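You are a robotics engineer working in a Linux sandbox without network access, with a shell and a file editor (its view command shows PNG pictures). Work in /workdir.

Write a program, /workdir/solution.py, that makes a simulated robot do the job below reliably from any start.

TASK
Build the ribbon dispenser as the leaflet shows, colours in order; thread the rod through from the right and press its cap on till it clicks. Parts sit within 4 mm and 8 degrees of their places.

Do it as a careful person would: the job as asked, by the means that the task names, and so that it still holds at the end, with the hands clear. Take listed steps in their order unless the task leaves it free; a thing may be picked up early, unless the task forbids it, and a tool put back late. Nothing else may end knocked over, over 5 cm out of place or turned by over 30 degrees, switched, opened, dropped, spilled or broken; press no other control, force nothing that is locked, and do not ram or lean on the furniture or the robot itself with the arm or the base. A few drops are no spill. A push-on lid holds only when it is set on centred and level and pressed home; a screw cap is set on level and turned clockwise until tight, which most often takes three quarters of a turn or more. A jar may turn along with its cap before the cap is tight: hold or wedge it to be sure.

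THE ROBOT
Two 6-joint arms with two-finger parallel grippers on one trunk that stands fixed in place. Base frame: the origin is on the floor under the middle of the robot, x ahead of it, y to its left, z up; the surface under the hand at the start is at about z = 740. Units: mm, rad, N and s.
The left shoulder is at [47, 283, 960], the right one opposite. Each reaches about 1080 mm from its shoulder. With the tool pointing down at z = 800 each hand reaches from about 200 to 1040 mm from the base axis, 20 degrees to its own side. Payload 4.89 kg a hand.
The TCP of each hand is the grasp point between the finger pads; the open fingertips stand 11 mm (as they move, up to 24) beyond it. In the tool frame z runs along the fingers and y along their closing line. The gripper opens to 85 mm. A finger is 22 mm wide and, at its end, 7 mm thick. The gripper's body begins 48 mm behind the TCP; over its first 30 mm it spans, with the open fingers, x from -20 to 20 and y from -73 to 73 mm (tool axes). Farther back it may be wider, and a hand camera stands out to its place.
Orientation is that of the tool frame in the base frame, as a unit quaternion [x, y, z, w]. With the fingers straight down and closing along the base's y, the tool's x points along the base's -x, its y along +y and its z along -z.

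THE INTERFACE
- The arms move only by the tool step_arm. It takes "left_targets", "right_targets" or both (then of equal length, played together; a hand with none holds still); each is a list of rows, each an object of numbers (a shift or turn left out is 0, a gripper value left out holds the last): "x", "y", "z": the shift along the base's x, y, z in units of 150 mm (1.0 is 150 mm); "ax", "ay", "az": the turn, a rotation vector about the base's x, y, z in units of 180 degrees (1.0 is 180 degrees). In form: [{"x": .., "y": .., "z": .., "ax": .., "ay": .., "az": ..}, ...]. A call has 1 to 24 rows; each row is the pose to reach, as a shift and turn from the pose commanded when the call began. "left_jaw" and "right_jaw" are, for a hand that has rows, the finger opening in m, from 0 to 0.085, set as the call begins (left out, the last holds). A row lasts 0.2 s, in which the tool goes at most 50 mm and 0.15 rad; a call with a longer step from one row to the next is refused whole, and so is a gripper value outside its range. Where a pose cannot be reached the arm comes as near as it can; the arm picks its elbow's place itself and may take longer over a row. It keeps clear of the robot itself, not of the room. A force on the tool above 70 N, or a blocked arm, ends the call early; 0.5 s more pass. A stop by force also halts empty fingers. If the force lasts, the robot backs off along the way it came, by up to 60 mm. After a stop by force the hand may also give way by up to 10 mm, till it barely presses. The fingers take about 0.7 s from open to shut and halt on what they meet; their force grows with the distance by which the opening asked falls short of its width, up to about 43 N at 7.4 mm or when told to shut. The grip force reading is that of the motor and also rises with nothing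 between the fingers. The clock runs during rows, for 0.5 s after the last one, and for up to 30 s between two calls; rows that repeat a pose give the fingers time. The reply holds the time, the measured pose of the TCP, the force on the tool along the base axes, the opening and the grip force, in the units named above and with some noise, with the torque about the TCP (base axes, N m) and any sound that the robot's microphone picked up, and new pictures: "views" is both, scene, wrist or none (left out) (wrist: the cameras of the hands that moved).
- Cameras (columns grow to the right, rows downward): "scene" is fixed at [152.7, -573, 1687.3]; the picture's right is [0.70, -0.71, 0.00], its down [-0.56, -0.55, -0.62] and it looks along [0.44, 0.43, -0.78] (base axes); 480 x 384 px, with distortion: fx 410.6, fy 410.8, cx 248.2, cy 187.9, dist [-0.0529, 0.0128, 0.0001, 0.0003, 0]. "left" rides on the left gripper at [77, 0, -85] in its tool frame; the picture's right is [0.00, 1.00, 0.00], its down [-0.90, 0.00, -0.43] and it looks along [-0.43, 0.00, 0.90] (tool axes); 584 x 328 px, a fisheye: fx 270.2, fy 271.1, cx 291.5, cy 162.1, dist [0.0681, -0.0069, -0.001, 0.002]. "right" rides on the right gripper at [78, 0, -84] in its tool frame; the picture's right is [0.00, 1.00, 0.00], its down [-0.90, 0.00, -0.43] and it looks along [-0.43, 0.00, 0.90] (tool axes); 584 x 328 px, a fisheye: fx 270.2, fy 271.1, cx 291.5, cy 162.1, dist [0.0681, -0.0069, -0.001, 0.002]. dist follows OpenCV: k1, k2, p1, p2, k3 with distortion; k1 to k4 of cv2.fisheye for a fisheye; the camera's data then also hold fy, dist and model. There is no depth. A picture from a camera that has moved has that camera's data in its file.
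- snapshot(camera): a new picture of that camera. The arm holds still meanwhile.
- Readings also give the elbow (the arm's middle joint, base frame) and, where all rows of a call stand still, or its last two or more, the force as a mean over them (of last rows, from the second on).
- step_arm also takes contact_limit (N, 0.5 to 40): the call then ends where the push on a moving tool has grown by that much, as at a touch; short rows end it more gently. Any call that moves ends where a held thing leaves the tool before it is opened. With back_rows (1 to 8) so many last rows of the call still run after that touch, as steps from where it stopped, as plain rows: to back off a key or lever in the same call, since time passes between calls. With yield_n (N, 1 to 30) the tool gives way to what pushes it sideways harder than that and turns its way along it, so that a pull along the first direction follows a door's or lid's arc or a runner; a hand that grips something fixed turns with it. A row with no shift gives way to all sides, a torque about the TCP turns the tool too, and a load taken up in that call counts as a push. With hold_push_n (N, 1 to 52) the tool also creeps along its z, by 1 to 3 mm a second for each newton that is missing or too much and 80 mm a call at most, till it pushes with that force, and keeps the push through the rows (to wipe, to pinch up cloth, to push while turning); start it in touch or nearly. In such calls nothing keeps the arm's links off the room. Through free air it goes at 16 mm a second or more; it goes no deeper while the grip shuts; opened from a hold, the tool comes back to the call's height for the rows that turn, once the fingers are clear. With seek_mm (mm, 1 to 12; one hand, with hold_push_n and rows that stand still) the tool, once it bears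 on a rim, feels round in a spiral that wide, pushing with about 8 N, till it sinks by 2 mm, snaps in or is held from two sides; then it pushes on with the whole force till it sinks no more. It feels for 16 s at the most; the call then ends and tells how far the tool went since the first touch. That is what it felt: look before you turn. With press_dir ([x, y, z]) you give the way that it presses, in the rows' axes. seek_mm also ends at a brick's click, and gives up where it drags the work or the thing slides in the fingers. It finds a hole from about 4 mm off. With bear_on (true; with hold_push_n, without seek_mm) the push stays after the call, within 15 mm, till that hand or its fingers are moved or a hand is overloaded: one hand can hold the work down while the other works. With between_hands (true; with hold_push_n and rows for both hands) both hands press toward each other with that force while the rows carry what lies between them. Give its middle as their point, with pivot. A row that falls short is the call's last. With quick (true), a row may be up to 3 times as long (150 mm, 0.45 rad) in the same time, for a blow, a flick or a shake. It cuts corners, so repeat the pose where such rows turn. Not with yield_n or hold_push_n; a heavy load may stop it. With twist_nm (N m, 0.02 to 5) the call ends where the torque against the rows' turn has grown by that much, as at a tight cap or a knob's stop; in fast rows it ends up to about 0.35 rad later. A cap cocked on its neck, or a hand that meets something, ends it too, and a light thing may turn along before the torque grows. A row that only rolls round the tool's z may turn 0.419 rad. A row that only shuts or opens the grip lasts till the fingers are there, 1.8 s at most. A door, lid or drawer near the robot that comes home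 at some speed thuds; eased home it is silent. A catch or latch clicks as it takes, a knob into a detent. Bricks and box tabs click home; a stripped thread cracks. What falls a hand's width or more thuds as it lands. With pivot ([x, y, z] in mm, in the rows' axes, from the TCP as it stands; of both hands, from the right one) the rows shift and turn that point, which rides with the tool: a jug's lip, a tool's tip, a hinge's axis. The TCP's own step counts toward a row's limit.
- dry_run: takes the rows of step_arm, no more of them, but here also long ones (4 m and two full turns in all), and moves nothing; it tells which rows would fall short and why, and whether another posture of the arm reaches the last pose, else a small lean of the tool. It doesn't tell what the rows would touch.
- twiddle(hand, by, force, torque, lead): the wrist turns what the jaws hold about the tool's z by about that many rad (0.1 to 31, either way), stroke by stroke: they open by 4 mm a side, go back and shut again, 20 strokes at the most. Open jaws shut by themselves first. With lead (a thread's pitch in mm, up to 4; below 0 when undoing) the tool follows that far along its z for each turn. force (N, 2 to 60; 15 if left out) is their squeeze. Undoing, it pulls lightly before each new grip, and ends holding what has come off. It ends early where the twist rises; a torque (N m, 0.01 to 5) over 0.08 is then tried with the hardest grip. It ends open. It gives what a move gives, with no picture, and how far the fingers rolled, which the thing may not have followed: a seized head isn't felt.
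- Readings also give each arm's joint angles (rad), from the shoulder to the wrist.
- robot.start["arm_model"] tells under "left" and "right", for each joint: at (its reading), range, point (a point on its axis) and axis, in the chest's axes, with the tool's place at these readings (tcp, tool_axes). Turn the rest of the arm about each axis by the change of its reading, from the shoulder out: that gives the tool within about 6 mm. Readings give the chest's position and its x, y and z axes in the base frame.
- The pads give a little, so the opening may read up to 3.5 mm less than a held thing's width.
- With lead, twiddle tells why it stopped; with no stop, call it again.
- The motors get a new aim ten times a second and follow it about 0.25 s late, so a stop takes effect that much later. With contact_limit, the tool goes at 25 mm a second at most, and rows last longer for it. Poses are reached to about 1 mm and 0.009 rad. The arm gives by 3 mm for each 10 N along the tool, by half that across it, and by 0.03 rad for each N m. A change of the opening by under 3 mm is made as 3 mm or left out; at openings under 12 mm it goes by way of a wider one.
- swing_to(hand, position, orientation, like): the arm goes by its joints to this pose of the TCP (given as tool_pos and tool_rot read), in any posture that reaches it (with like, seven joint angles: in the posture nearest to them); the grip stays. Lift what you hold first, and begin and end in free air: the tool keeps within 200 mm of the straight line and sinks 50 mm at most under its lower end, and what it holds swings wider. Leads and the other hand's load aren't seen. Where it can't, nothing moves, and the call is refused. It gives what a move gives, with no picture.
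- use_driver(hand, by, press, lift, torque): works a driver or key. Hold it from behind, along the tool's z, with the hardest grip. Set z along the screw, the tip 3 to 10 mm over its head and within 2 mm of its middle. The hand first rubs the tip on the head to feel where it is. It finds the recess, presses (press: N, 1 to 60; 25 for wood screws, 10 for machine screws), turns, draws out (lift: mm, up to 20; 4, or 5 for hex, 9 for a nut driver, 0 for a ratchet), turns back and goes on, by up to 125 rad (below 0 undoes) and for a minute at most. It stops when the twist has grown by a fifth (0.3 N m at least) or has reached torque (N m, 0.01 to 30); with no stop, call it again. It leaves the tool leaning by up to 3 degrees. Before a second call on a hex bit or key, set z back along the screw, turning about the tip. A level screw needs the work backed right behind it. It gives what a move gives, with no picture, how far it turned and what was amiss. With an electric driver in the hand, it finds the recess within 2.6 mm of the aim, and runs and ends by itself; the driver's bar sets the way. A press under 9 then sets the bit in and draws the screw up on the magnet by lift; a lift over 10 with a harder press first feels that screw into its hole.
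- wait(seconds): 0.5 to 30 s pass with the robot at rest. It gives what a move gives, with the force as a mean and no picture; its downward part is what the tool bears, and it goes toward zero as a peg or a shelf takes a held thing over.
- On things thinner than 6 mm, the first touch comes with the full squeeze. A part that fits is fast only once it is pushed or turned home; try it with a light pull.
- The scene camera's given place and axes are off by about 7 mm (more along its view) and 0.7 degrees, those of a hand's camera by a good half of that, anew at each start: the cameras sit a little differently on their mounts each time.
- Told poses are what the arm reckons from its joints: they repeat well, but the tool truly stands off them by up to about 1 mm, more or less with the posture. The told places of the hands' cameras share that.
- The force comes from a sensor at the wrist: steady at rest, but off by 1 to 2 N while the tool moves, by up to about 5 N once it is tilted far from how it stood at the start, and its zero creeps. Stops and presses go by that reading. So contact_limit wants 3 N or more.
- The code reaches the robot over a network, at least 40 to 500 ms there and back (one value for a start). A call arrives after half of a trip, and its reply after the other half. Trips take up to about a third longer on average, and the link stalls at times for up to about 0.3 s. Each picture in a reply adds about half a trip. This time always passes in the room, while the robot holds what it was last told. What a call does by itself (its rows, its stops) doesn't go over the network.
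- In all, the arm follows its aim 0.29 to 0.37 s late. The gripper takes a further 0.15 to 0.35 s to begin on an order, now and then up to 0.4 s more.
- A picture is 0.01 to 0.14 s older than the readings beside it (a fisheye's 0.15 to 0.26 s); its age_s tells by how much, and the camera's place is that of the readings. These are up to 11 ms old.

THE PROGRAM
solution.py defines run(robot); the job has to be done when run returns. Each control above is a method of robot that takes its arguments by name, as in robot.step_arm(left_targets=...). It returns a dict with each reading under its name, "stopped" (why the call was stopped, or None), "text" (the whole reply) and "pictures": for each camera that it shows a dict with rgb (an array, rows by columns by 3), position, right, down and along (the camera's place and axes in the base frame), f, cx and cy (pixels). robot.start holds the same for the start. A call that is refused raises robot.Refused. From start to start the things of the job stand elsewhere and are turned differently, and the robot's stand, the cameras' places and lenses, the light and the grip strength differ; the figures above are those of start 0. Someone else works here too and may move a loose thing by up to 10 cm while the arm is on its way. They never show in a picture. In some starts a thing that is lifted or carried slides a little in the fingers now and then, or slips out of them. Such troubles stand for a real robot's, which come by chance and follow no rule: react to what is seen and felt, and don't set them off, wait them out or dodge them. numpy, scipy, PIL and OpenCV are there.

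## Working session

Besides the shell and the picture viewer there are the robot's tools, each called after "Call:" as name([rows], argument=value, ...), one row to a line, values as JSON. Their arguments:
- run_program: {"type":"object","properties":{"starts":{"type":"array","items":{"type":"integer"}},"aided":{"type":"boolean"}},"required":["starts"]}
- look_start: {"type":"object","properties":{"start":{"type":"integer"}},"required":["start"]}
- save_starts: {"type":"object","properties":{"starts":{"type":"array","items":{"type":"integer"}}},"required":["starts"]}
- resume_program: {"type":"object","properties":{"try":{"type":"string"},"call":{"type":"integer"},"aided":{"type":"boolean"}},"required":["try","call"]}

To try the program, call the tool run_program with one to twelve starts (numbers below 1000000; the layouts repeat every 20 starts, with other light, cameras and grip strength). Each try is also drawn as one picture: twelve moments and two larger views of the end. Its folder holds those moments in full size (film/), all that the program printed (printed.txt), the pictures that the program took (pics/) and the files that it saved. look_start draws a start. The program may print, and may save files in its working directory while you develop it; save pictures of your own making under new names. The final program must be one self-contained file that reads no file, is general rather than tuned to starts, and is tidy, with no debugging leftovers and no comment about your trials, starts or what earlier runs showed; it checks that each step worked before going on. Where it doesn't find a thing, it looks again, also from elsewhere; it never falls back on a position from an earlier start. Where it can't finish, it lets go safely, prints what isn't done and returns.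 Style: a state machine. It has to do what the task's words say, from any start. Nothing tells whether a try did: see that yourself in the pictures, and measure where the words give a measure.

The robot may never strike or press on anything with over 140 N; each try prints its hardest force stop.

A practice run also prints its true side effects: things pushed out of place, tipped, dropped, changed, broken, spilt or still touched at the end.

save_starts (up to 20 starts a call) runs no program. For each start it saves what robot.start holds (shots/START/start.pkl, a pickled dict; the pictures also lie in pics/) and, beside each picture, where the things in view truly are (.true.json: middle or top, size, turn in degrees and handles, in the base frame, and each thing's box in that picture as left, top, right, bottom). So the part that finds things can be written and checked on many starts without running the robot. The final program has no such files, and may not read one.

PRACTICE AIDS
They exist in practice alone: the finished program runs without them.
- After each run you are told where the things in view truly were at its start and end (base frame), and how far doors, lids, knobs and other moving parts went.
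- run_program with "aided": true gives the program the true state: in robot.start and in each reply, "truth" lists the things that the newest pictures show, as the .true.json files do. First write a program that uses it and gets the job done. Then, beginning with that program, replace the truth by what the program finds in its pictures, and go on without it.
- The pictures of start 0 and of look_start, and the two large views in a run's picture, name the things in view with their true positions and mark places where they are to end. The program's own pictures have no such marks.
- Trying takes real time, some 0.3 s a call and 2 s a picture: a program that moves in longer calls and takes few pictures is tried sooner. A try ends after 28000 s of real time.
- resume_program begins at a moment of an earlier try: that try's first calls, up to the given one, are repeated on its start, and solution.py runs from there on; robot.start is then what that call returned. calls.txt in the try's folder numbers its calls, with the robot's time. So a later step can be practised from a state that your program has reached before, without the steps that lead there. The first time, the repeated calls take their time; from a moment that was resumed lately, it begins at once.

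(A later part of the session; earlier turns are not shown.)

```bash
cd /workdir && cat src/g_*.py
```

```text
# ====================================================================== the parts: how each is found, held and put in

def on_table(where):
    return shift(z=TABLE_Z - where[2, 3]) @ where


class Hold(NamedTuple):
    """A way to hold a part."""

    tool: np.ndarray  # the tool's pose in the part's frame
    width: float  # between the pads
    cost: float  # what speaks against it
    wobble: float  # by how much the part can tilt against the pads

    @property
    def opening(self):
        return min(self.width + 18, 85)


def pinch(fingertips, width, cost=0.0, wobble=0.2):
    """The hold that has the middle between the fingers' ends at a pose."""
    return Hold(fingertips @ shift(z=-finger_reach(width)), width, cost, wobble)


def by_corners(tilt):
    """The pose of tilted fingertips whose low corners are at the origin."""
    sin, cos = np.sin(np.radians(tilt)), np.cos(np.radians(tilt))
    return shift(-11 * cos * np.sign(tilt), 0, 11 * abs(sin)) @ lean(tilt)


def spins(step=15):
    return [turn(Z, yaw) for yaw in range(0, 360, step)]


class Part(Thing):
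    """A thing that is looked for and taken up. Subclasses tell its looks, its holds and its way into the dispenser."""

    axis = None  # of a round part
    symmetries = [EYE]  # the poses that map it onto itself
    rests = [EYE]  # the attitudes in which it lies on something level, the most useful first
    attitudes = [EYE]  # a sample of those that it may have after a fall
    holds = []
    good_fit = 0.5  # the least score of its edges in pictures
    good_share = 0.45  # the least share of it that has its tone in pictures
    off_tone = 1.0  # what a smaller share takes off the score
    leeway = 0.0  # what is let off the score, once it has been searched for in vain
    snug = spread((1, 1, 0.7), (1, 1, 1))  # how far off its pose can be in a stand or a seat
    way_out = Z  # from its seat, in the frame of the base
    depth = SLOT_DEPTH  # how far from its seat it first can touch
    show = 70.0  # how far from its seat both cameras measure it
    watch_tilt = -30.0  # of the hand that looks on

    def __init__(self, name, shape, tone, hand, seat=None):
        super().__init__(name, shape, EYE)
        self.tone = tone
        self.hand = hand  # the one that puts it in
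        self.seat = seat  # the pose that it is to have in the frame of the base; for the base itself, on the table
        self.niches = []  # the stand or seat that it may fall into: each a thing, and a pose in that thing's frame
        self.freedom = self.loose(EYE)  # how far off its pose can be
        self.hold = None
        self.done = False

    @property
    def watch_points(self):
        """The point of it that goes in first, and the point of the base where it does."""
        return self.shape.middle, carry(self.seat, self.shape.middle)

    def stand_on(self, board, place):
        self.parent, self.place, self.freedom = board, place, self.snug
        self.niches.append((board, place))
        return self

    def likeness(self, fit):
        """By how much a fit is better than it has to be."""
        return fit.score - self.good_fit + self.leeway - self.off_tone * (fit.share(self.tone) < self.good_share)

    def remoteness(self, points):
        """How far points are from where its hand works best."""
        return np.linalg.norm(points[..., :2] - [620, 150 * self.hand.sign], axis=-1)

    def level_frame(self, where):
        """The room's axes at its middle, in its own frame."""
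        return pose(self.shape.middle, where[:3, :3].T)

    def loose(self, where):
        angle = min(10, 400 / self.shape.radius)
        return spread((4, 4, 4), (angle, angle, angle), self.level_frame(where))

    def planar(self, where):
        return spread((3, 3, 0), (0, 0, min(5, 170 / self.shape.radius)), self.level_frame(where))

    def slip_freedom(self):
        """How it can move between the pads."""
        return spread((2.5, 0.7, 2.5), (self.hold.wobble, 4, self.hold.wobble), inverse(self.place) @ shift(z=14))

    def squared(self, where):
        """The same pose, with a round part turned about its axis so that its y axis is level."""
        if self.axis is None:
            return where
        upward, up = abs(np.cross(Y, self.axis)), where[2, :3]
        return where @ turn(self.axis, np.degrees(np.arctan2(self.axis @ np.cross(upward, up), upward @ up)))

    def landings(self):
        """Its attitudes at all yaws."""
        yaws = np.linspace(0, 360, int(1.2 * self.shape.radius) + 8, endpoint=False)
        return [turn(Z, yaw) @ attitude for attitude in self.attitudes
                for yaw in (yaws if self.axis is None or abs(attitude[2, :3] @ self.axis) < 0.99 else [0])]

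    def guesses(self, views, area, covers):
        """Poses that its colours suggest, each with how far off it can be."""
        return []

    def askew(self, niche):
        """Poses in which it can stick in a stand or seat that it has dropped into, each with how far off it can be."""
        return []


class Board(Part):
    def __init__(self, name, place):
        super().__init__(name, BOARD, gray, None)
        self.put(place)

    def guesses(self, views, area, covers):
        where = on_table(find(views, BOARD_STENCIL, area, yaw_of(self.pose) + np.arange(-45, 46, 3), covers)[1])
        return [(where, self.planar(where))]


class Base(Part):
    good_fit, good_share = 0.55, 0.25
    holds = [pinch(shift(0, SLOT_Y, BASE_TOP + 1.2) @ spin @ DOWN, 47.0) for spin in spins(180)]

    def __init__(self, hand):
        super().__init__("base", BASE, beech, hand)

    def guesses(self, views, area, covers):
        score, where = find(views, BASE_STENCIL, area, range(0, 360, 3), covers)
        freedom = spread((4, 8, 0), (0, 0, 2))
        flipped = where @ shift(y=2 * SLOT_Y) @ turn(Z, 180)
        return [(on_table(where), freedom), (on_table(flipped), freedom)] if score > 0.35 else []


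class Plate(Part):
    off_tone = 0.18
    snug = spread((1.5, 0.3, 0), (0, 0, 0))
    symmetries = spins(180)
    rests = [turn(Y, -90), turn(Y, 90)]
    attitudes = [tilt @ turn(Y, -90) for tilt in [EYE] + leaning(30, range(0, 360, 60)) + leaning(60, range(0, 360, 36))
                 + leaning(90, range(0, 180, 30))]

    def __init__(self, name, shape, tone, hand, x):
        super().__init__(name, shape, tone, hand, shift(x, SLOT_Y, BASE_TOP - SLOT_DEPTH))
        thickness, width, height = 2 * shape.skin[:, 0].max(), 2 * shape.skin[:, 1].max(), shape.skin[:, 2].max()
        by_faces = turn(Z, 90) @ DOWN
        self.holds = [pinch(shift(z=33) @ by_faces, thickness)]
        self.holds += [pinch(shift(z=33) @ turn(X, angle) @ shift(z=5) @ by_faces, thickness, 0.2 * abs(angle))
                       for angle in (-60, -40, -20, 20, 40, 60)]
        for spin, tilt, (sink, cost) in product(spins(180), (62, 45, -45, 25, -25, 0), ((3, 25), (-0.5, 29))):
            fingertips = turn(Y, 90) @ spin @ shift(z=-sink - thickness / 2) @ by_corners(tilt)
            self.holds += [pinch(side @ shift(z=z) @ fingertips, width, cost + more, 1.5)
                           for side in self.symmetries for z, more in ((35, 0), (18, 5))]
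            self.holds += [pinch(shift(z=height / 2) @ turn(X, 90) @ fingertips, height, cost + 4, 1.5)]

    def likeness(self, fit):
        """A piece of its outline fits any straight edge, so it needs many edge points to bear it out."""
        return super().likeness(fit) - 0.05 - fit.score * 40 / (fit.count + 40)

    def askew(self, niche):
        freedom = spread((0.6, 5, 5), (8, 0.8, 0.5), shift(*self.shape.middle))
        return [(self.shape.standing(pose(rotation=niche[:3, :3]) @ turn(X, angle), niche[:3, 3]), freedom)
                for angle in range(10, 360, 20)]


class Roll(Part):
    axis, depth, watch_tilt = Z, 54.0, -25.0
    symmetries = [flip @ spin for flip in (EYE, turn(Y, 180)) for spin in spins()]
    rests = [EYE, turn(Y, 180), turn(Y, -90)]
    attitudes = [turn(Y, -tilt) for tilt in (0, 22, 45, 68, 90)]
    holds = [pinch(shift(z=1.5) @ turn(Z, 180 * (tilt < 0)) @ lean(tilt) @ shift(z=3.5), 56.0, cost, 0.5)
             for tilt, cost in ((55, 0), (45, 5), (-45, 9), (25, 14), (0, 14), (90, 14))]
    holds += [pinch(shift(z=3) @ DOWN, 56.0, 24, 0.5)]

    def __init__(self, colour, hand):
        seat = shift(ROLL_XS[colour], SLOT_Y, AXIS_HEIGHT) @ pose(rotation=np.array([Z, -Y, X]).T)
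        super().__init__(colour + " roll", ROLL, RIBBONS[colour], hand, seat)
        self.colour, self.good_share = colour, 0.3 if colour == "white" else 0.12

    def guesses(self, views, area, covers):
        score, where = find(views, ROLL_STENCILS[self.colour], area, covers=covers)
        return [(where @ shift(z=-12.5), self.loose(where))] if score > 0.6 else []


class Rod(Part):
    axis, watch_tilt = X, -45.0
    good_fit, good_share = 0.45, 0.35
    snug = spread((5, 3, 0.7), (0, 0.4, 2), shift(x=-90))
    way_out, depth, show = X, ROD_SHAFT, ROD_SHAFT + 14
    rests = [turn(Y, -2.4)]
    attitudes = [turn(Y, tilt) for tilt in (-18, -10, -2.4, 5, 13)]
    holds = [pinch(shift(x=12.5) @ turn(Z, 180) @ lean(tilt) @ shift(z=beyond), 22.0, cost)
             for tilt, beyond, cost in ((-35, 4.5, 0), (-35, 2.5, 4))]
    holds += [pinch(shift(x=8, z=-5) @ spin @ DOWN, 22.0, 14) for spin in spins(180)]
    watch_points = np.array([30 - ROD_SHAFT, 0, 0]), np.array([END_X - 20, SLOT_Y, AXIS_HEIGHT])

    def __init__(self, hand):
        super().__init__("rod", ROD, dark, hand, shift(END_X + 4, SLOT_Y, AXIS_HEIGHT))

    def slip_freedom(self):
        return spread((2, 0.3, 2), (0, 2.5, 0.8), shift(x=8))


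class Cap(Part):
    axis, good_fit = Z, 0.57
    way_out, depth, show = -X, 14.0, 30.0
    symmetries = spins()
    rests = [EYE, turn(Y, -90), turn(Y, 180)]
    attitudes = [turn(Y, -tilt) for tilt in range(0, 181, 45)]
    holds = [pinch(shift(z=-1.5) @ lean(-35), 22.0, 0, 0.5), pinch(shift(z=3) @ lean(-55) @ shift(z=3), 22.0, 6, 0.5)]
    holds += [pinch(lean(tilt) @ shift(z=1.5), 22.0, 14, 0.5) for tilt in range(-135, 181, 45)]
    holds += [pinch(shift(-3, aside) @ turn(Y, 90) @ turn(Z, 90) @ DOWN, 20.0, 18 + abs(aside), 0.5)
              for aside in (0, 4, -4)]

    def __init__(self, hand):
        seat = shift(-END_X - 14, SLOT_Y, AXIS_HEIGHT) @ pose(rotation=np.array([-Z, -Y, -X]).T)
        super().__init__("cap", CAP, cherry, hand, seat)

    def guesses(self, views, area, covers):
        found = [find(views, stencil, area, covers=covers) for stencil in CAP_STENCILS]
        return [(where @ shift(z=-7), spread((4, 4, 0.5), (0, 0, 0))) for score, where in found if score > 0.3]


class Guide(Part):
    depth, show = 14.0, 30.0
    symmetries = spins(180)
    rests = [EYE, turn(X, 90), turn(X, -90)]
    attitudes = [turn(Y, pitch) @ turn(X, roll) for pitch in (0, -10, 10) for roll in (0, 45, 90, 180)]
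    holds = [pinch(shift(z=13.5 + 11 * abs(np.sin(np.radians(tilt)))) @ turn(Z, 90) @ lean(tilt), 35.2, 0.4 * abs(tilt))
             for tilt in (0, -20, -35, -50, 50, -90, 90)]

    def __init__(self, hand):
        super().__init__("guide", GUIDE, walnut, hand, shift(0, PEG_Y, BASE_TOP))

    def guesses(self, views, area, covers):
        score, where = find(views, GUIDE_STENCIL, area, range(0, 180, 3), covers)
        freedom = spread((5, 5, 5), (3, 6, 2), shift(z=8))
        return [(where @ shift(z=-6) @ rest @ shift(z=-6), freedom) for rest in self.rests] if score > 0.35 else []
```

```bash
cd /workdir && cat src/h_*.py
```

```text
# ====================================================================== seeing where things are

# Where things are looked for, as x0, x1, y0, y1.
WORK_AREA = (350, 1050, -680, 600)
LEAFLET_AREA = (700, 1150, -400, 350)
BOARD_AREAS = {"divider board": (460, 920, 50, 540), "ribbon board": (460, 920, -560, -100)}


class Surveyor(Bench):
    """Keeps the known poses of things in step with what the cameras show."""

    def overview(self, x):
        views = []
        for outer in (self.left, self.right):
            rotation = turn(Z, -80 * outer.sign) @ lean(-12)
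            for hand, y in ((outer, 430 * outer.sign), (outer.partner, -150 * outer.sign)):
                self.travel(hand, shift(*([x, y, 1200] - carry(rotation, CAMERA_IN_TOOL[:3, 3]))) @ rotation, 85)
            views += [self.left.look(), self.right.look()]
        return views

    def calibrate(self, hand, board, far_views):
        """Finds how the camera truly sits, from a board's edges and the fingertips."""
        self.park(hand.partner)
        views = [self.look_at(hand, carry(board.pose, [0, 0, BOARD_TOP]) + offset, yaw, tilt, distance)
                 for offset, distance, yaw, tilt in (([-20, 60, 0], 260, -60, -12), ([-70, 0, 0], 240, 0, 15),
                                                     ([-20, -60, 0], 260, 60, -12))]
        camera, mounts = hand.camera, {}
        used = views + [view for view in far_views if view.camera is camera]
        for x, y in ((0, 0), (-5, 0), (5, 0), (0, -5), (0, 5)):
            camera.mount = shift(x, y)
            fit = Fit(used, BOARD, board.pose, spread((8, 8, 0), (0, 0, 2))).refine((14, 12, 10, 8, 5, 3, 2, 2), camera)
            mounts[fit] = camera.mount
        fit = max(mounts, key=lambda fit: fit.score)
        if fit.score < 0.55:
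            raise Setback(f"the {board.name} does not fit the pictures")
        camera.mount = mounts[fit]
        board.put(fit.pose)
        for view in used:
            view.free = view.free_pixels()
        return views

    def map_table(self, x):
        """Finds the leaflet, the boards and all parts, from a row of viewpoints so far ahead."""
        self.things, self.lost = [], []
        self.left.camera, self.right.camera = Camera(), Camera()
        views, yaws = self.overview(x), range(-120, -59, 3)
        self.things = [Thing("leaflet", LEAFLET, on_table(find(views, LEAFLET_STENCIL, LEAFLET_AREA, yaws)[1]))]
        self.boards = [Board(name, on_table(find(views, BOARD_STENCIL, area, yaws, self.shapes())[1]))
                       for name, area in BOARD_AREAS.items()]
        views += self.calibrate(self.left, self.boards[0], views) + self.calibrate(self.right, self.boards[1], views)
        self.park(self.right)
        self.list_parts(*self.boards)
        self.things += [*self.plates, self.rod]
        for part in (*self.rolls, self.base, self.guide, self.cap):
            guesses = part.guesses(views, WORK_AREA, self.shapes())
            if part is self.cap:
                guesses.sort(key=lambda guess: abs(self.afloat(self.cap, guess[0])))
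            if guesses:
                where, part.freedom = guesses[0]
                part.put(where)
            else:
                self.lose(part, (self.boards[0].middle + self.boards[1].middle) / 2)
            self.things.append(part)
        self.things += [*self.boards, Thing("cradles", CRADLES, self.boards[1].pose).attach(self.boards[1])]
        self.front = front_edge(views[:4], self.shapes())

    def list_parts(self, dividers, ribbons):
        self.base, self.cap, self.guide = Base(self.left), Cap(self.left), Guide(self.left)
        plates = [Plate("end plate", END_PLATE, walnut, self.left, x) for x in (END_X, -END_X)]
        plates += [Plate("divider", DIVIDER, plywood, self.left, x) for x in DIVIDER_XS]
        self.plates = [plate.stand_on(dividers, shift(*stand, BOARD_TOP - SLOT_DEPTH))
                       for plate, stand in zip(plates, END_PLATE_STANDS + DIVIDER_STANDS)]
        self.rolls = [Roll(colour, self.right) for colour in ROLL_XS]
        self.rod = Rod(self.right).stand_on(ribbons, shift(*ROD_STAND))
        for part in (*self.plates, *self.rolls, self.guide):
            part.niches.append((self.base, part.seat))
        self.parts = [self.base, *self.plates, *self.rolls, self.rod, self.cap, self.guide]

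    def lose(self, part, near=None):
        """Notes that a part has to be searched for."""
        part.put(part.pose if near is None else part.shape.standing(part.rests[0], self.ground(near)))
        part.freedom = part.loose(part.pose)
        if part not in self.lost:
            self.lost.append(part)

    # ---- parts at rest

    def afloat(self, part, where):
        """How high a part's bottom is over the ground under its middle."""
        return part.shape.bottom(where) - self.ground(carry(where, part.shape.middle))[2]

    def gap_round(self, part, where, limit=40.0, without=()):
        """The least distance of a part at a pose from the other things; negative where it is in one."""
        others = self.shapes([part, *self.riders(part), *without])
        return min(room_between(part.shape, where, shape, other, limit) for shape, other in others)

    def fit(self, part, views, guess, freedom, play=1.0):
        riders = self.riders(part)
        blockers = self.shapes([part, *riders]) + [(rider.shape, guess @ rider.place) for rider in riders]
        return Fit(views, part.shape, guess, freedom, blockers, play).solve()

    def hunt(self, part, views, centre, reach, covers):
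        """Fits of a part at the places and attitudes where edges suggest that it may have landed."""
        def possible(fit):
            return fit.count > 0.15 * len(part.shape.points) and part.shape.bottom(fit.pose) > TABLE_Z - 9 \
                and max(self.gap_round(part, shift(z=z) @ fit.pose) for z in (0, 4)) > -4

        def fitted(poses):
            return list(filter(possible, (self.fit(part, views, where, part.loose(where)) for where in poses)))

        tried = []
        for where in EdgeField(views, centre, reach, part.shape, covers).poses(part.landings()):
            middle = carry(where, part.shape.middle)
            alike = [other for other in tried if np.linalg.norm(carry(other, part.shape.middle) - middle) < 20]
            if len(tried) < 14 and len(alike) < 5 and all(apart(where, other)[1] > 20 for other in alike) \
                    and self.gap_round(part, where) > -5:
                tried.append(where)
        fits = fitted(tried)
        for best in sorted(fits, key=part.likeness)[-1:]:
            frame = part.level_frame(best.pose)
            fits += fitted(best.pose @ frame @ tilt @ inverse(frame) for tilt in leaning(20, range(0, 360, 60)))
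        return fits

    def stuck(self, part, views, niche):
        """Fits of a part that has dropped askew into a stand or seat."""
        fits = (self.fit(part, views, *guess) for guess in part.askew(niche))
        return [fit for fit in fits if part.shape.bottom(fit.pose) > niche[2, 3] - 4]

    def settle(self, part, fit):
        """Takes a fit as a part's pose; or the part as lying flat on the ground, if that fits about as well."""
        where = part.squared(fit.pose)
        part.put(where)
        part.freedom = 0.7 * part.loose(where)
        up = min((rest[2, :3] for rest in part.rests), key=lambda up: angle_between(up, where[2, :3]))
        afloat = self.afloat(part, where)
        if angle_between(up, where[2, :3]) < 20 and abs(afloat) < 9:
            rotation = swing(where[:3, :3] @ up, Z) @ pose(rotation=where[:3, :3])
            lying = part.shape.standing(rotation, self.ground(part.middle))
            flat_fit = self.fit(part, fit.views, lying, part.planar(lying))
            leeway = 0.15 if afloat < -3 else 0.06
            if flat_fit.score > fit.score - leeway and self.gap_round(part, flat_fit.pose) > -2.5:
                part.put(flat_fit.pose)
                part.freedom = flat_fit.freedom

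    def find_part(self, part, centre, distance=220.0, reach=130.0):
        """Looks at a place from three sides and updates the pose of a part that is near it. Returns the pictures."""
        def near(where):
            return np.linalg.norm(carry(where, part.shape.middle) - centre) < reach

        def unsure():
            return all(part.likeness(fit) < part.leeway + 0.08 for fit in fits)

        hand = min((self.left, self.right), key=lambda hand: (hand.load is self.rod, hand.load is not None,
                                                              -hand.sign * centre[1] - 400 * (hand is part.hand)))
        views = self.look_round(hand, centre, ((-45, -8), (0, 22), (45, -8)), distance)
        left_out = [part, *self.riders(part), *self.boards]
        guesses = part.guesses(views, around(centre, reach), self.shapes(left_out))
        guesses += [(part.pose, part.freedom)] * bool(part.parent is None and near(part.pose))
        places = [(owner, owner.pose @ place) for owner, place in part.niches if near(owner.pose @ place)]
        niches = {self.fit(part, views, where, part.snug): owner for owner, where in places}
        fits = [*niches, *(self.fit(part, views, *guess) for guess in guesses)]
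        if unsure():
            fits += [fit for _, where in places for fit in self.stuck(part, views, where)]
            fits += self.hunt(part, views, centre, reach, self.shapes([*left_out, self.base]))
        if unsure():
            fits += self.hunt(part, views, centre, reach, [])
        best = max((fit for fit in fits if part.likeness(fit) > 0), default=None,
                   key=lambda fit: fit.merit + 0.05 * (fit in niches))
        if best is None:
            raise Lost(part, fits)
        if best in niches:
            part.put(best.pose, niches[best])
            part.freedom = part.snug
        else:
            self.settle(part, best)
        return views

    def tell_cap_ends(self, views):
        """The cap's ends have nearly the same outline. A clear sight of either one tells which is open."""
        cap, axis = self.cap, self.cap.pose[:3, 2]
        yaws = sorted(wrap(np.degrees(np.arctan2(axis[1], axis[0])) + np.array([0, 180])), key=abs)
        for view in chain(views, (self.look_at(cap.hand, cap.middle, yaw, -38, 170) for yaw in yaws)):
            sight = view.pose[:3, 3] - cap.middle
            end = np.sign(axis @ sight)
            face = cap.pose @ shift(z=10 * end)
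            rim, middle = (carry(face, np.pad(arc(radius), ((0, 0), (0, 1)))) for radius in (7.5, 1.5))
            if angle_between(end * axis, sight) < 58 and view.sees(rim, self.shapes([cap])).all():
                hollow = np.median(view.tones_at(rim)[:, 0]) - np.median(view.tones_at(middle)[:, 0]) > 0.22
                if hollow == (end > 0):
                    cap.put(cap.pose @ turn(Y, 180))
                return

    def track(self, thing, views):
        """Updates the pose of the base or of a board from pictures. Returns these, lined up with it."""
        fit = self.fit(thing, views, thing.pose, thing.planar(thing.pose))
        if fit.score < thing.good_fit + 0.05:
            fit = max(fit, self.fit(thing, views, thing.pose, 4 * fit.freedom), key=lambda fit: fit.score)
        if fit.score < thing.good_fit - 0.08:
            raise Lost(thing)
        thing.put(fit.pose)
        return fit.views

    # ---- parts in a hand or in their seats

    def watch(self, part):
        """Both cameras measure a held part against the base."""
        hand, other = part.hand, part.hand.partner
        nose, mouth = part.watch_points
        point = (carry(part.pose, nose) + carry(self.base.pose, mouth)) / 2
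        closes_lengthwise = abs(hand.pose[:3, 1] @ self.base.pose[:3, 0]) > 0.7
        yaw = yaw_of(self.base.pose) + 90 - other.sign * (90 if closes_lengthwise else 10)
        views = []
        with suppress(NoWay):
            views.append(self.look(other) if other.load else self.look_at(other, point, yaw, part.watch_tilt, 200))
        views = self.track(self.base, [self.look(hand)] + views)
        near, far = (self.fit(part, views, part.pose, scale * part.slip_freedom(), 0.2) for scale in (1, 3))
        fit = far if far.score > near.score + 0.08 else near
        if fit.score < part.good_fit:
            slid = (self.fit(part, views, shift(z=-drop) @ part.pose, far.freedom, 0.2) for drop in (12, 24))
            fit = max(fit, *slid, key=lambda fit: fit.score)
        if fit.score < part.good_fit - 0.03:
            raise Setback(f"the {part.name} is not seen in the fingers")
        part.put(fit.pose, hand)

    def seated(self, part, views):
        """Whether pictures show a part in its seat, rather than somewhere near it."""
        seat = self.base.pose @ part.seat
        along_rod = np.r_[part.seat[0, :3], 0, 0, 0]
        play = np.c_[spread((0.7, 0.7, 0.7), (1.2, 1.2, 1.2), shift(*part.shape.middle)), along_rod]
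        there, near = (self.fit(part, views, seat, freedom, 0.2) for freedom in (play, part.loose(seat)))
        return there.score > 0.48 and there.merit > near.merit - 0.12

    def look_round_base(self):
        hand = self.right if self.left.load else self.left
        angles = [(yaw_of(self.base.pose) + yaw, -20) for yaw in (45, 135)]
        return self.track(self.base, self.look_round(hand, self.base.middle + 25 * Z, angles, 230))


# ====================================================================== planning

class Grasp(NamedTuple):
    """A hand with a hold, turned by one of the part's symmetries."""

    merit: float
    hand: Hand
    hold: Hold
    symmetry: np.ndarray

    def tool(self, where):
        return where @ self.symmetry @ self.hold.tool


def above(tool, height=55.0):
    """The pose from which open fingers sink round a part."""
    closing = tool[:3, 1]
    return shift(*(height * unit(Z - closing * closing[2]))) @ tool


class Planner(Surveyor):
    """Chooses grasps, and places to put things."""

    BEST_MERIT = 27.0

    def movable(self, hand, part):
        """What is no obstacle to a hand that goes for a part."""
        return [part, *self.riders(part)] + [hand.partner] * (hand.partner.load is None)

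    def rate(self, hand, part, tool, hold):
        """How good a tool pose at a part is, by room and reach; None where it is impossible."""
        if angle_between(tool[:3, 2], -Z) > 72 or abs(tool[2, 1]) > 0.72:
            return None
        ease = min(hand.posture(where)[0] for where in (tool, above(tool)))
        without, lows, rooms = self.movable(hand, part), [], []
        checks = [(lows, tool, gap, 0, 3) for gap in (hold.width, hold.opening)]
        checks += [(rooms, way, hold.opening, 2, 15) for way in straight(tool, above(tool), 12)]
        for found, where, gap, least, enough in checks:
            found.append(self.room(hand, where, gap, without, enough) if ease > 0 else least)
            if found[-1] <= least:
                return None
        return min(rooms) + 2 * min(lows) + 0.05 * min(ease, 120) - 0.02 * abs(hand.roll(tool)) - hold.cost

    def grasps(self, hand, part, where, holds):
        """The possible grasps of a part at a pose, for the holds in their order."""
        for hold, symmetry in product(holds, part.symmetries):
            merit = self.rate(hand, part, where @ symmetry @ hold.tool, hold)
            if merit is not None:
                yield Grasp(merit, hand, hold, symmetry)

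    def best_grasp(self, hand, part, where, holds):
        best = None
        for hold in sorted(holds, key=lambda hold: hold.cost):
            if best is None or best.merit < self.BEST_MERIT - hold.cost - 5:
                found = list(self.grasps(hand, part, where, [hold])) + [best] * (best is not None)
                best = max(found, key=lambda grasp: grasp.merit, default=None)
        return best

    def seating_holds(self, part, seat):
        """The holds with which its hand can bring a part to a pose and let go."""
        hand, without = part.hand, self.movable(part.hand, part)
        out = shift(*(part.show * self.base.pose[:3, :3] @ part.way_out))
        return [hold for hold in part.holds if angle_between((seat @ hold.tool)[:3, 2], -Z) < 65
                and min(hand.posture(way @ seat @ hold.tool)[0] for way in (EYE, out)) > 0
                and min(self.room(hand, seat @ hold.tool, hold.width + more, without, 2) for more in (0, 10)) > 1]

    def spots(self, part):
        """Clear points of the table or of a board, well apart, the best first."""
        grid = product(range(480, 831, 25), range(-480, 481, 25), [TABLE_Z])
        points = np.array([self.ground(point) for point in grid])
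        rooms = np.full(len(points), 120.0)
        for shape, where in self.shapes([part, *self.boards]):
            for solid in shape.solids:
                rooms = np.minimum(rooms, solid.distance(carry(inverse(where), points + 10 * Z)))
        merits = rooms - 0.12 * part.remoteness(points)
        usable = (abs(self.off_boards(points)) > 45) & (self.inland(points) > 70) & (rooms > 45)
        chosen = []
        for point in points[usable][np.argsort(-merits[usable])]:
            if all(np.linalg.norm(point - other) > 60 for other in chosen):
                chosen.append(point)
        return chosen[:12]

    def clearance(self, part, where):
        """How far a part at a pose is from other things, and from the edges of the table and the boards."""
        skin = carry(where, part.shape.skin)
        off = self.off_boards(skin)
        return min(max(off.min() + 12, 16 - off.max()), self.inland(skin).min() - 10,
                   self.gap_round(part, where, 40, self.boards))

    def free_hands(self, part):
        return [hand for hand in (part.hand, part.hand.partner) if not hand.load]

    def plan_shift(self, part, seating):
        """A grasp of an awkwardly lying part, and a pose to give it from which it can go to its seat."""
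        picks = [self.best_grasp(hand, part, part.pose, [hold])
                 for hand, hold in product(self.free_hands(part), part.holds)]
        picks = sorted((pick for pick in picks if pick), key=lambda pick: -pick.merit)
        for rest, spot, spin in product(part.rests[:2] if picks else [], self.spots(part), spins(20)):
            where = part.shape.standing(spin @ rest, spot)
            nearby = (part.shape.standing(turn(Z, yaw) @ spin @ rest, spot) for yaw in (0, -8, 8))
            reachable = (any(self.grasps(part.hand, part, near, seating)) for near in nearby)
            if self.clearance(part, where) >= 20 and all(reachable):
                for pick in picks:
                    put = self.best_grasp(pick.hand, part, where, [pick.hold])
                    if put:
                        return pick, where @ put.symmetry
        return None, None

    def push_line(self, part, way, height, spin):
        """Poses of shut fingers, with their tips at a height, that come up behind a part and push it along a way."""
        length, direction = np.linalg.norm(way), unit(way)
        facing = swing(X, direction) @ spin @ DOWN @ shift(z=-finger_reach(0))
        line = [shift(*(np.r_[part.middle[:2], height] + along * direction)) @ facing
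                for along in np.arange(-part.shape.radius - 24, length, 3)]
        touching = [room_between(gripper_shape(0), tool, part.shape, part.pose, 1) < -1 for tool in line]
        first = int(np.argmax(touching))
        return line[first - 3:first + int(length / 3)] if first >= 3 else []

    def plan_push(self, part):
        """For a part that no hold can reach: a hand, and the poses with which it pushes the part into the open."""
        raised = shift(z=3) @ part.pose
        least = min(self.gap_round(part, raised), 0) - 1
        ways = [length * (self.base.pose @ spin)[:3, 0] for spin in spins(18) for length in (25, 50, 80)]
        ways = [way for way in ways
                if all(self.gap_round(part, step @ raised, 1) > least for step in straight(EYE, shift(*way), 6))]
        ways.sort(key=lambda way: 0.1 * part.remoteness(part.middle + way)
                  - self.clearance(part, shift(*way) @ part.pose))
        heights = TABLE_Z + 1.5 + np.array([0, BOARD_TOP, BASE_TOP, BASE_TOP + 8])
        for way, height, hand, spin in product(ways, heights, self.free_hands(part), spins(90)):
            line = self.push_line(part, way, height, spin)
            if line and all(hand.posture(tool)[0] > 5 and self.room(hand, tool, 0, self.movable(hand, part), 2) > 1
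                            for tool in line[::2] + straight(line[0], above(line[0]), 15)):
                return hand, line
        raise Setback(f"no way to take the {part.name}")

    def plan(self, part, seat):
        """A grasp, if there is one, and where to set the part down first, if it cannot go straight to its seat."""
        seating = self.seating_holds(part, seat)
        grasp = self.best_grasp(part.hand, part, part.pose, seating)
        return (grasp, None) if grasp else self.plan_shift(part, seating)

    def seat_tool(self, part, out=0.0):
        """The tool pose at which a held part stands so far out of its seat."""
        return self.base.pose @ shift(*(out * part.way_out)) @ part.seat @ inverse(part.place)

    def turning_poses(self, roll):
        """Tool poses that turn a held roll from flat to upright, low over a place to the right of the base."""
        hand, attitude = roll.parent, pose(rotation=roll.seat[:3, :3]) @ inverse(roll.place)
        for height, x in product((45, 60, 80, 100, 120), (150, 180)):
            place = self.base.pose @ shift(x, SLOT_Y, height)
            poses = [place @ turn(Y, tilt) @ attitude for tilt in (-90, -60, -30, 0)]
            if all(hand.posture(tool)[0] > 5 and self.room(hand, tool, without=[hand.partner], limit=15) >= 15
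                   for tool in poses):
                return poses[0], poses[-1]
        return ()

    # ---- a site for the base

    def ease_at(self, site):
        """How well the hands reach all seats with the base at a site."""
        parts = (*self.plates[:2], self.rolls[0], self.rolls[-1], self.rod, self.cap, self.guide)
        return min(part.hand.posture(site @ shift(*(out * part.way_out)) @ part.seat @ part.holds[0].tool)[0]
                   for part in parts for out in (0, part.show))

    def site_merit(self, site):
        """Rates a place for the base: on the table, clear of the boards, with room round it and within reach."""
        corners = carry(site, BASE.solids[0].corners)
        room = min(40, self.inland(corners).min())
        for shape, where in self.shapes([self.base]):
            between = room_between(BASE, site, shape, where, 120)
            if shape in (BOARD, CRADLES) and site is self.base.pose:
                continue
            if between < 5:
                return -np.inf
            room = min(room, between + {BOARD: 25, CRADLES: 25, LEAFLET: -70}.get(shape, 0))
        ease = self.ease_at(site)
        if room < 5 or ease < 12:
            return -np.inf
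        return room + 0.3 * min(ease, 60) - 0.3 * abs(wrap(yaw_of(site) + 90)) - 0.05 * abs(site[0, 3] - 640)

    def choose_site(self):
        """Where the base is to stand, facing the robot; None where it is well placed as it is."""
        here = self.base.pose
        middle = (self.boards[0].middle + self.boards[1].middle) / 2
        sites = [flat(middle[0] + dx, middle[1] + dy, TABLE_Z, yaw)
                 for dx in range(-200, 121, 20) for dy in range(-80, 121, 20) for yaw in (-105, -90, -75)]
        merits = [self.site_merit(site) - 0.03 * apart(site, here)[0] for site in sites]
        level = apart(here, flat(*here[:2, 3], TABLE_Z, yaw_of(here))) < (0.5, 0.5)
        if level and abs(wrap(yaw_of(here) + 90)) < 22 and self.site_merit(here) > max(max(merits) - 20, 0):
            return None
        if max(merits) == -np.inf:
            raise Setback("no room for the base")
        return sites[int(np.argmax(merits))]
```

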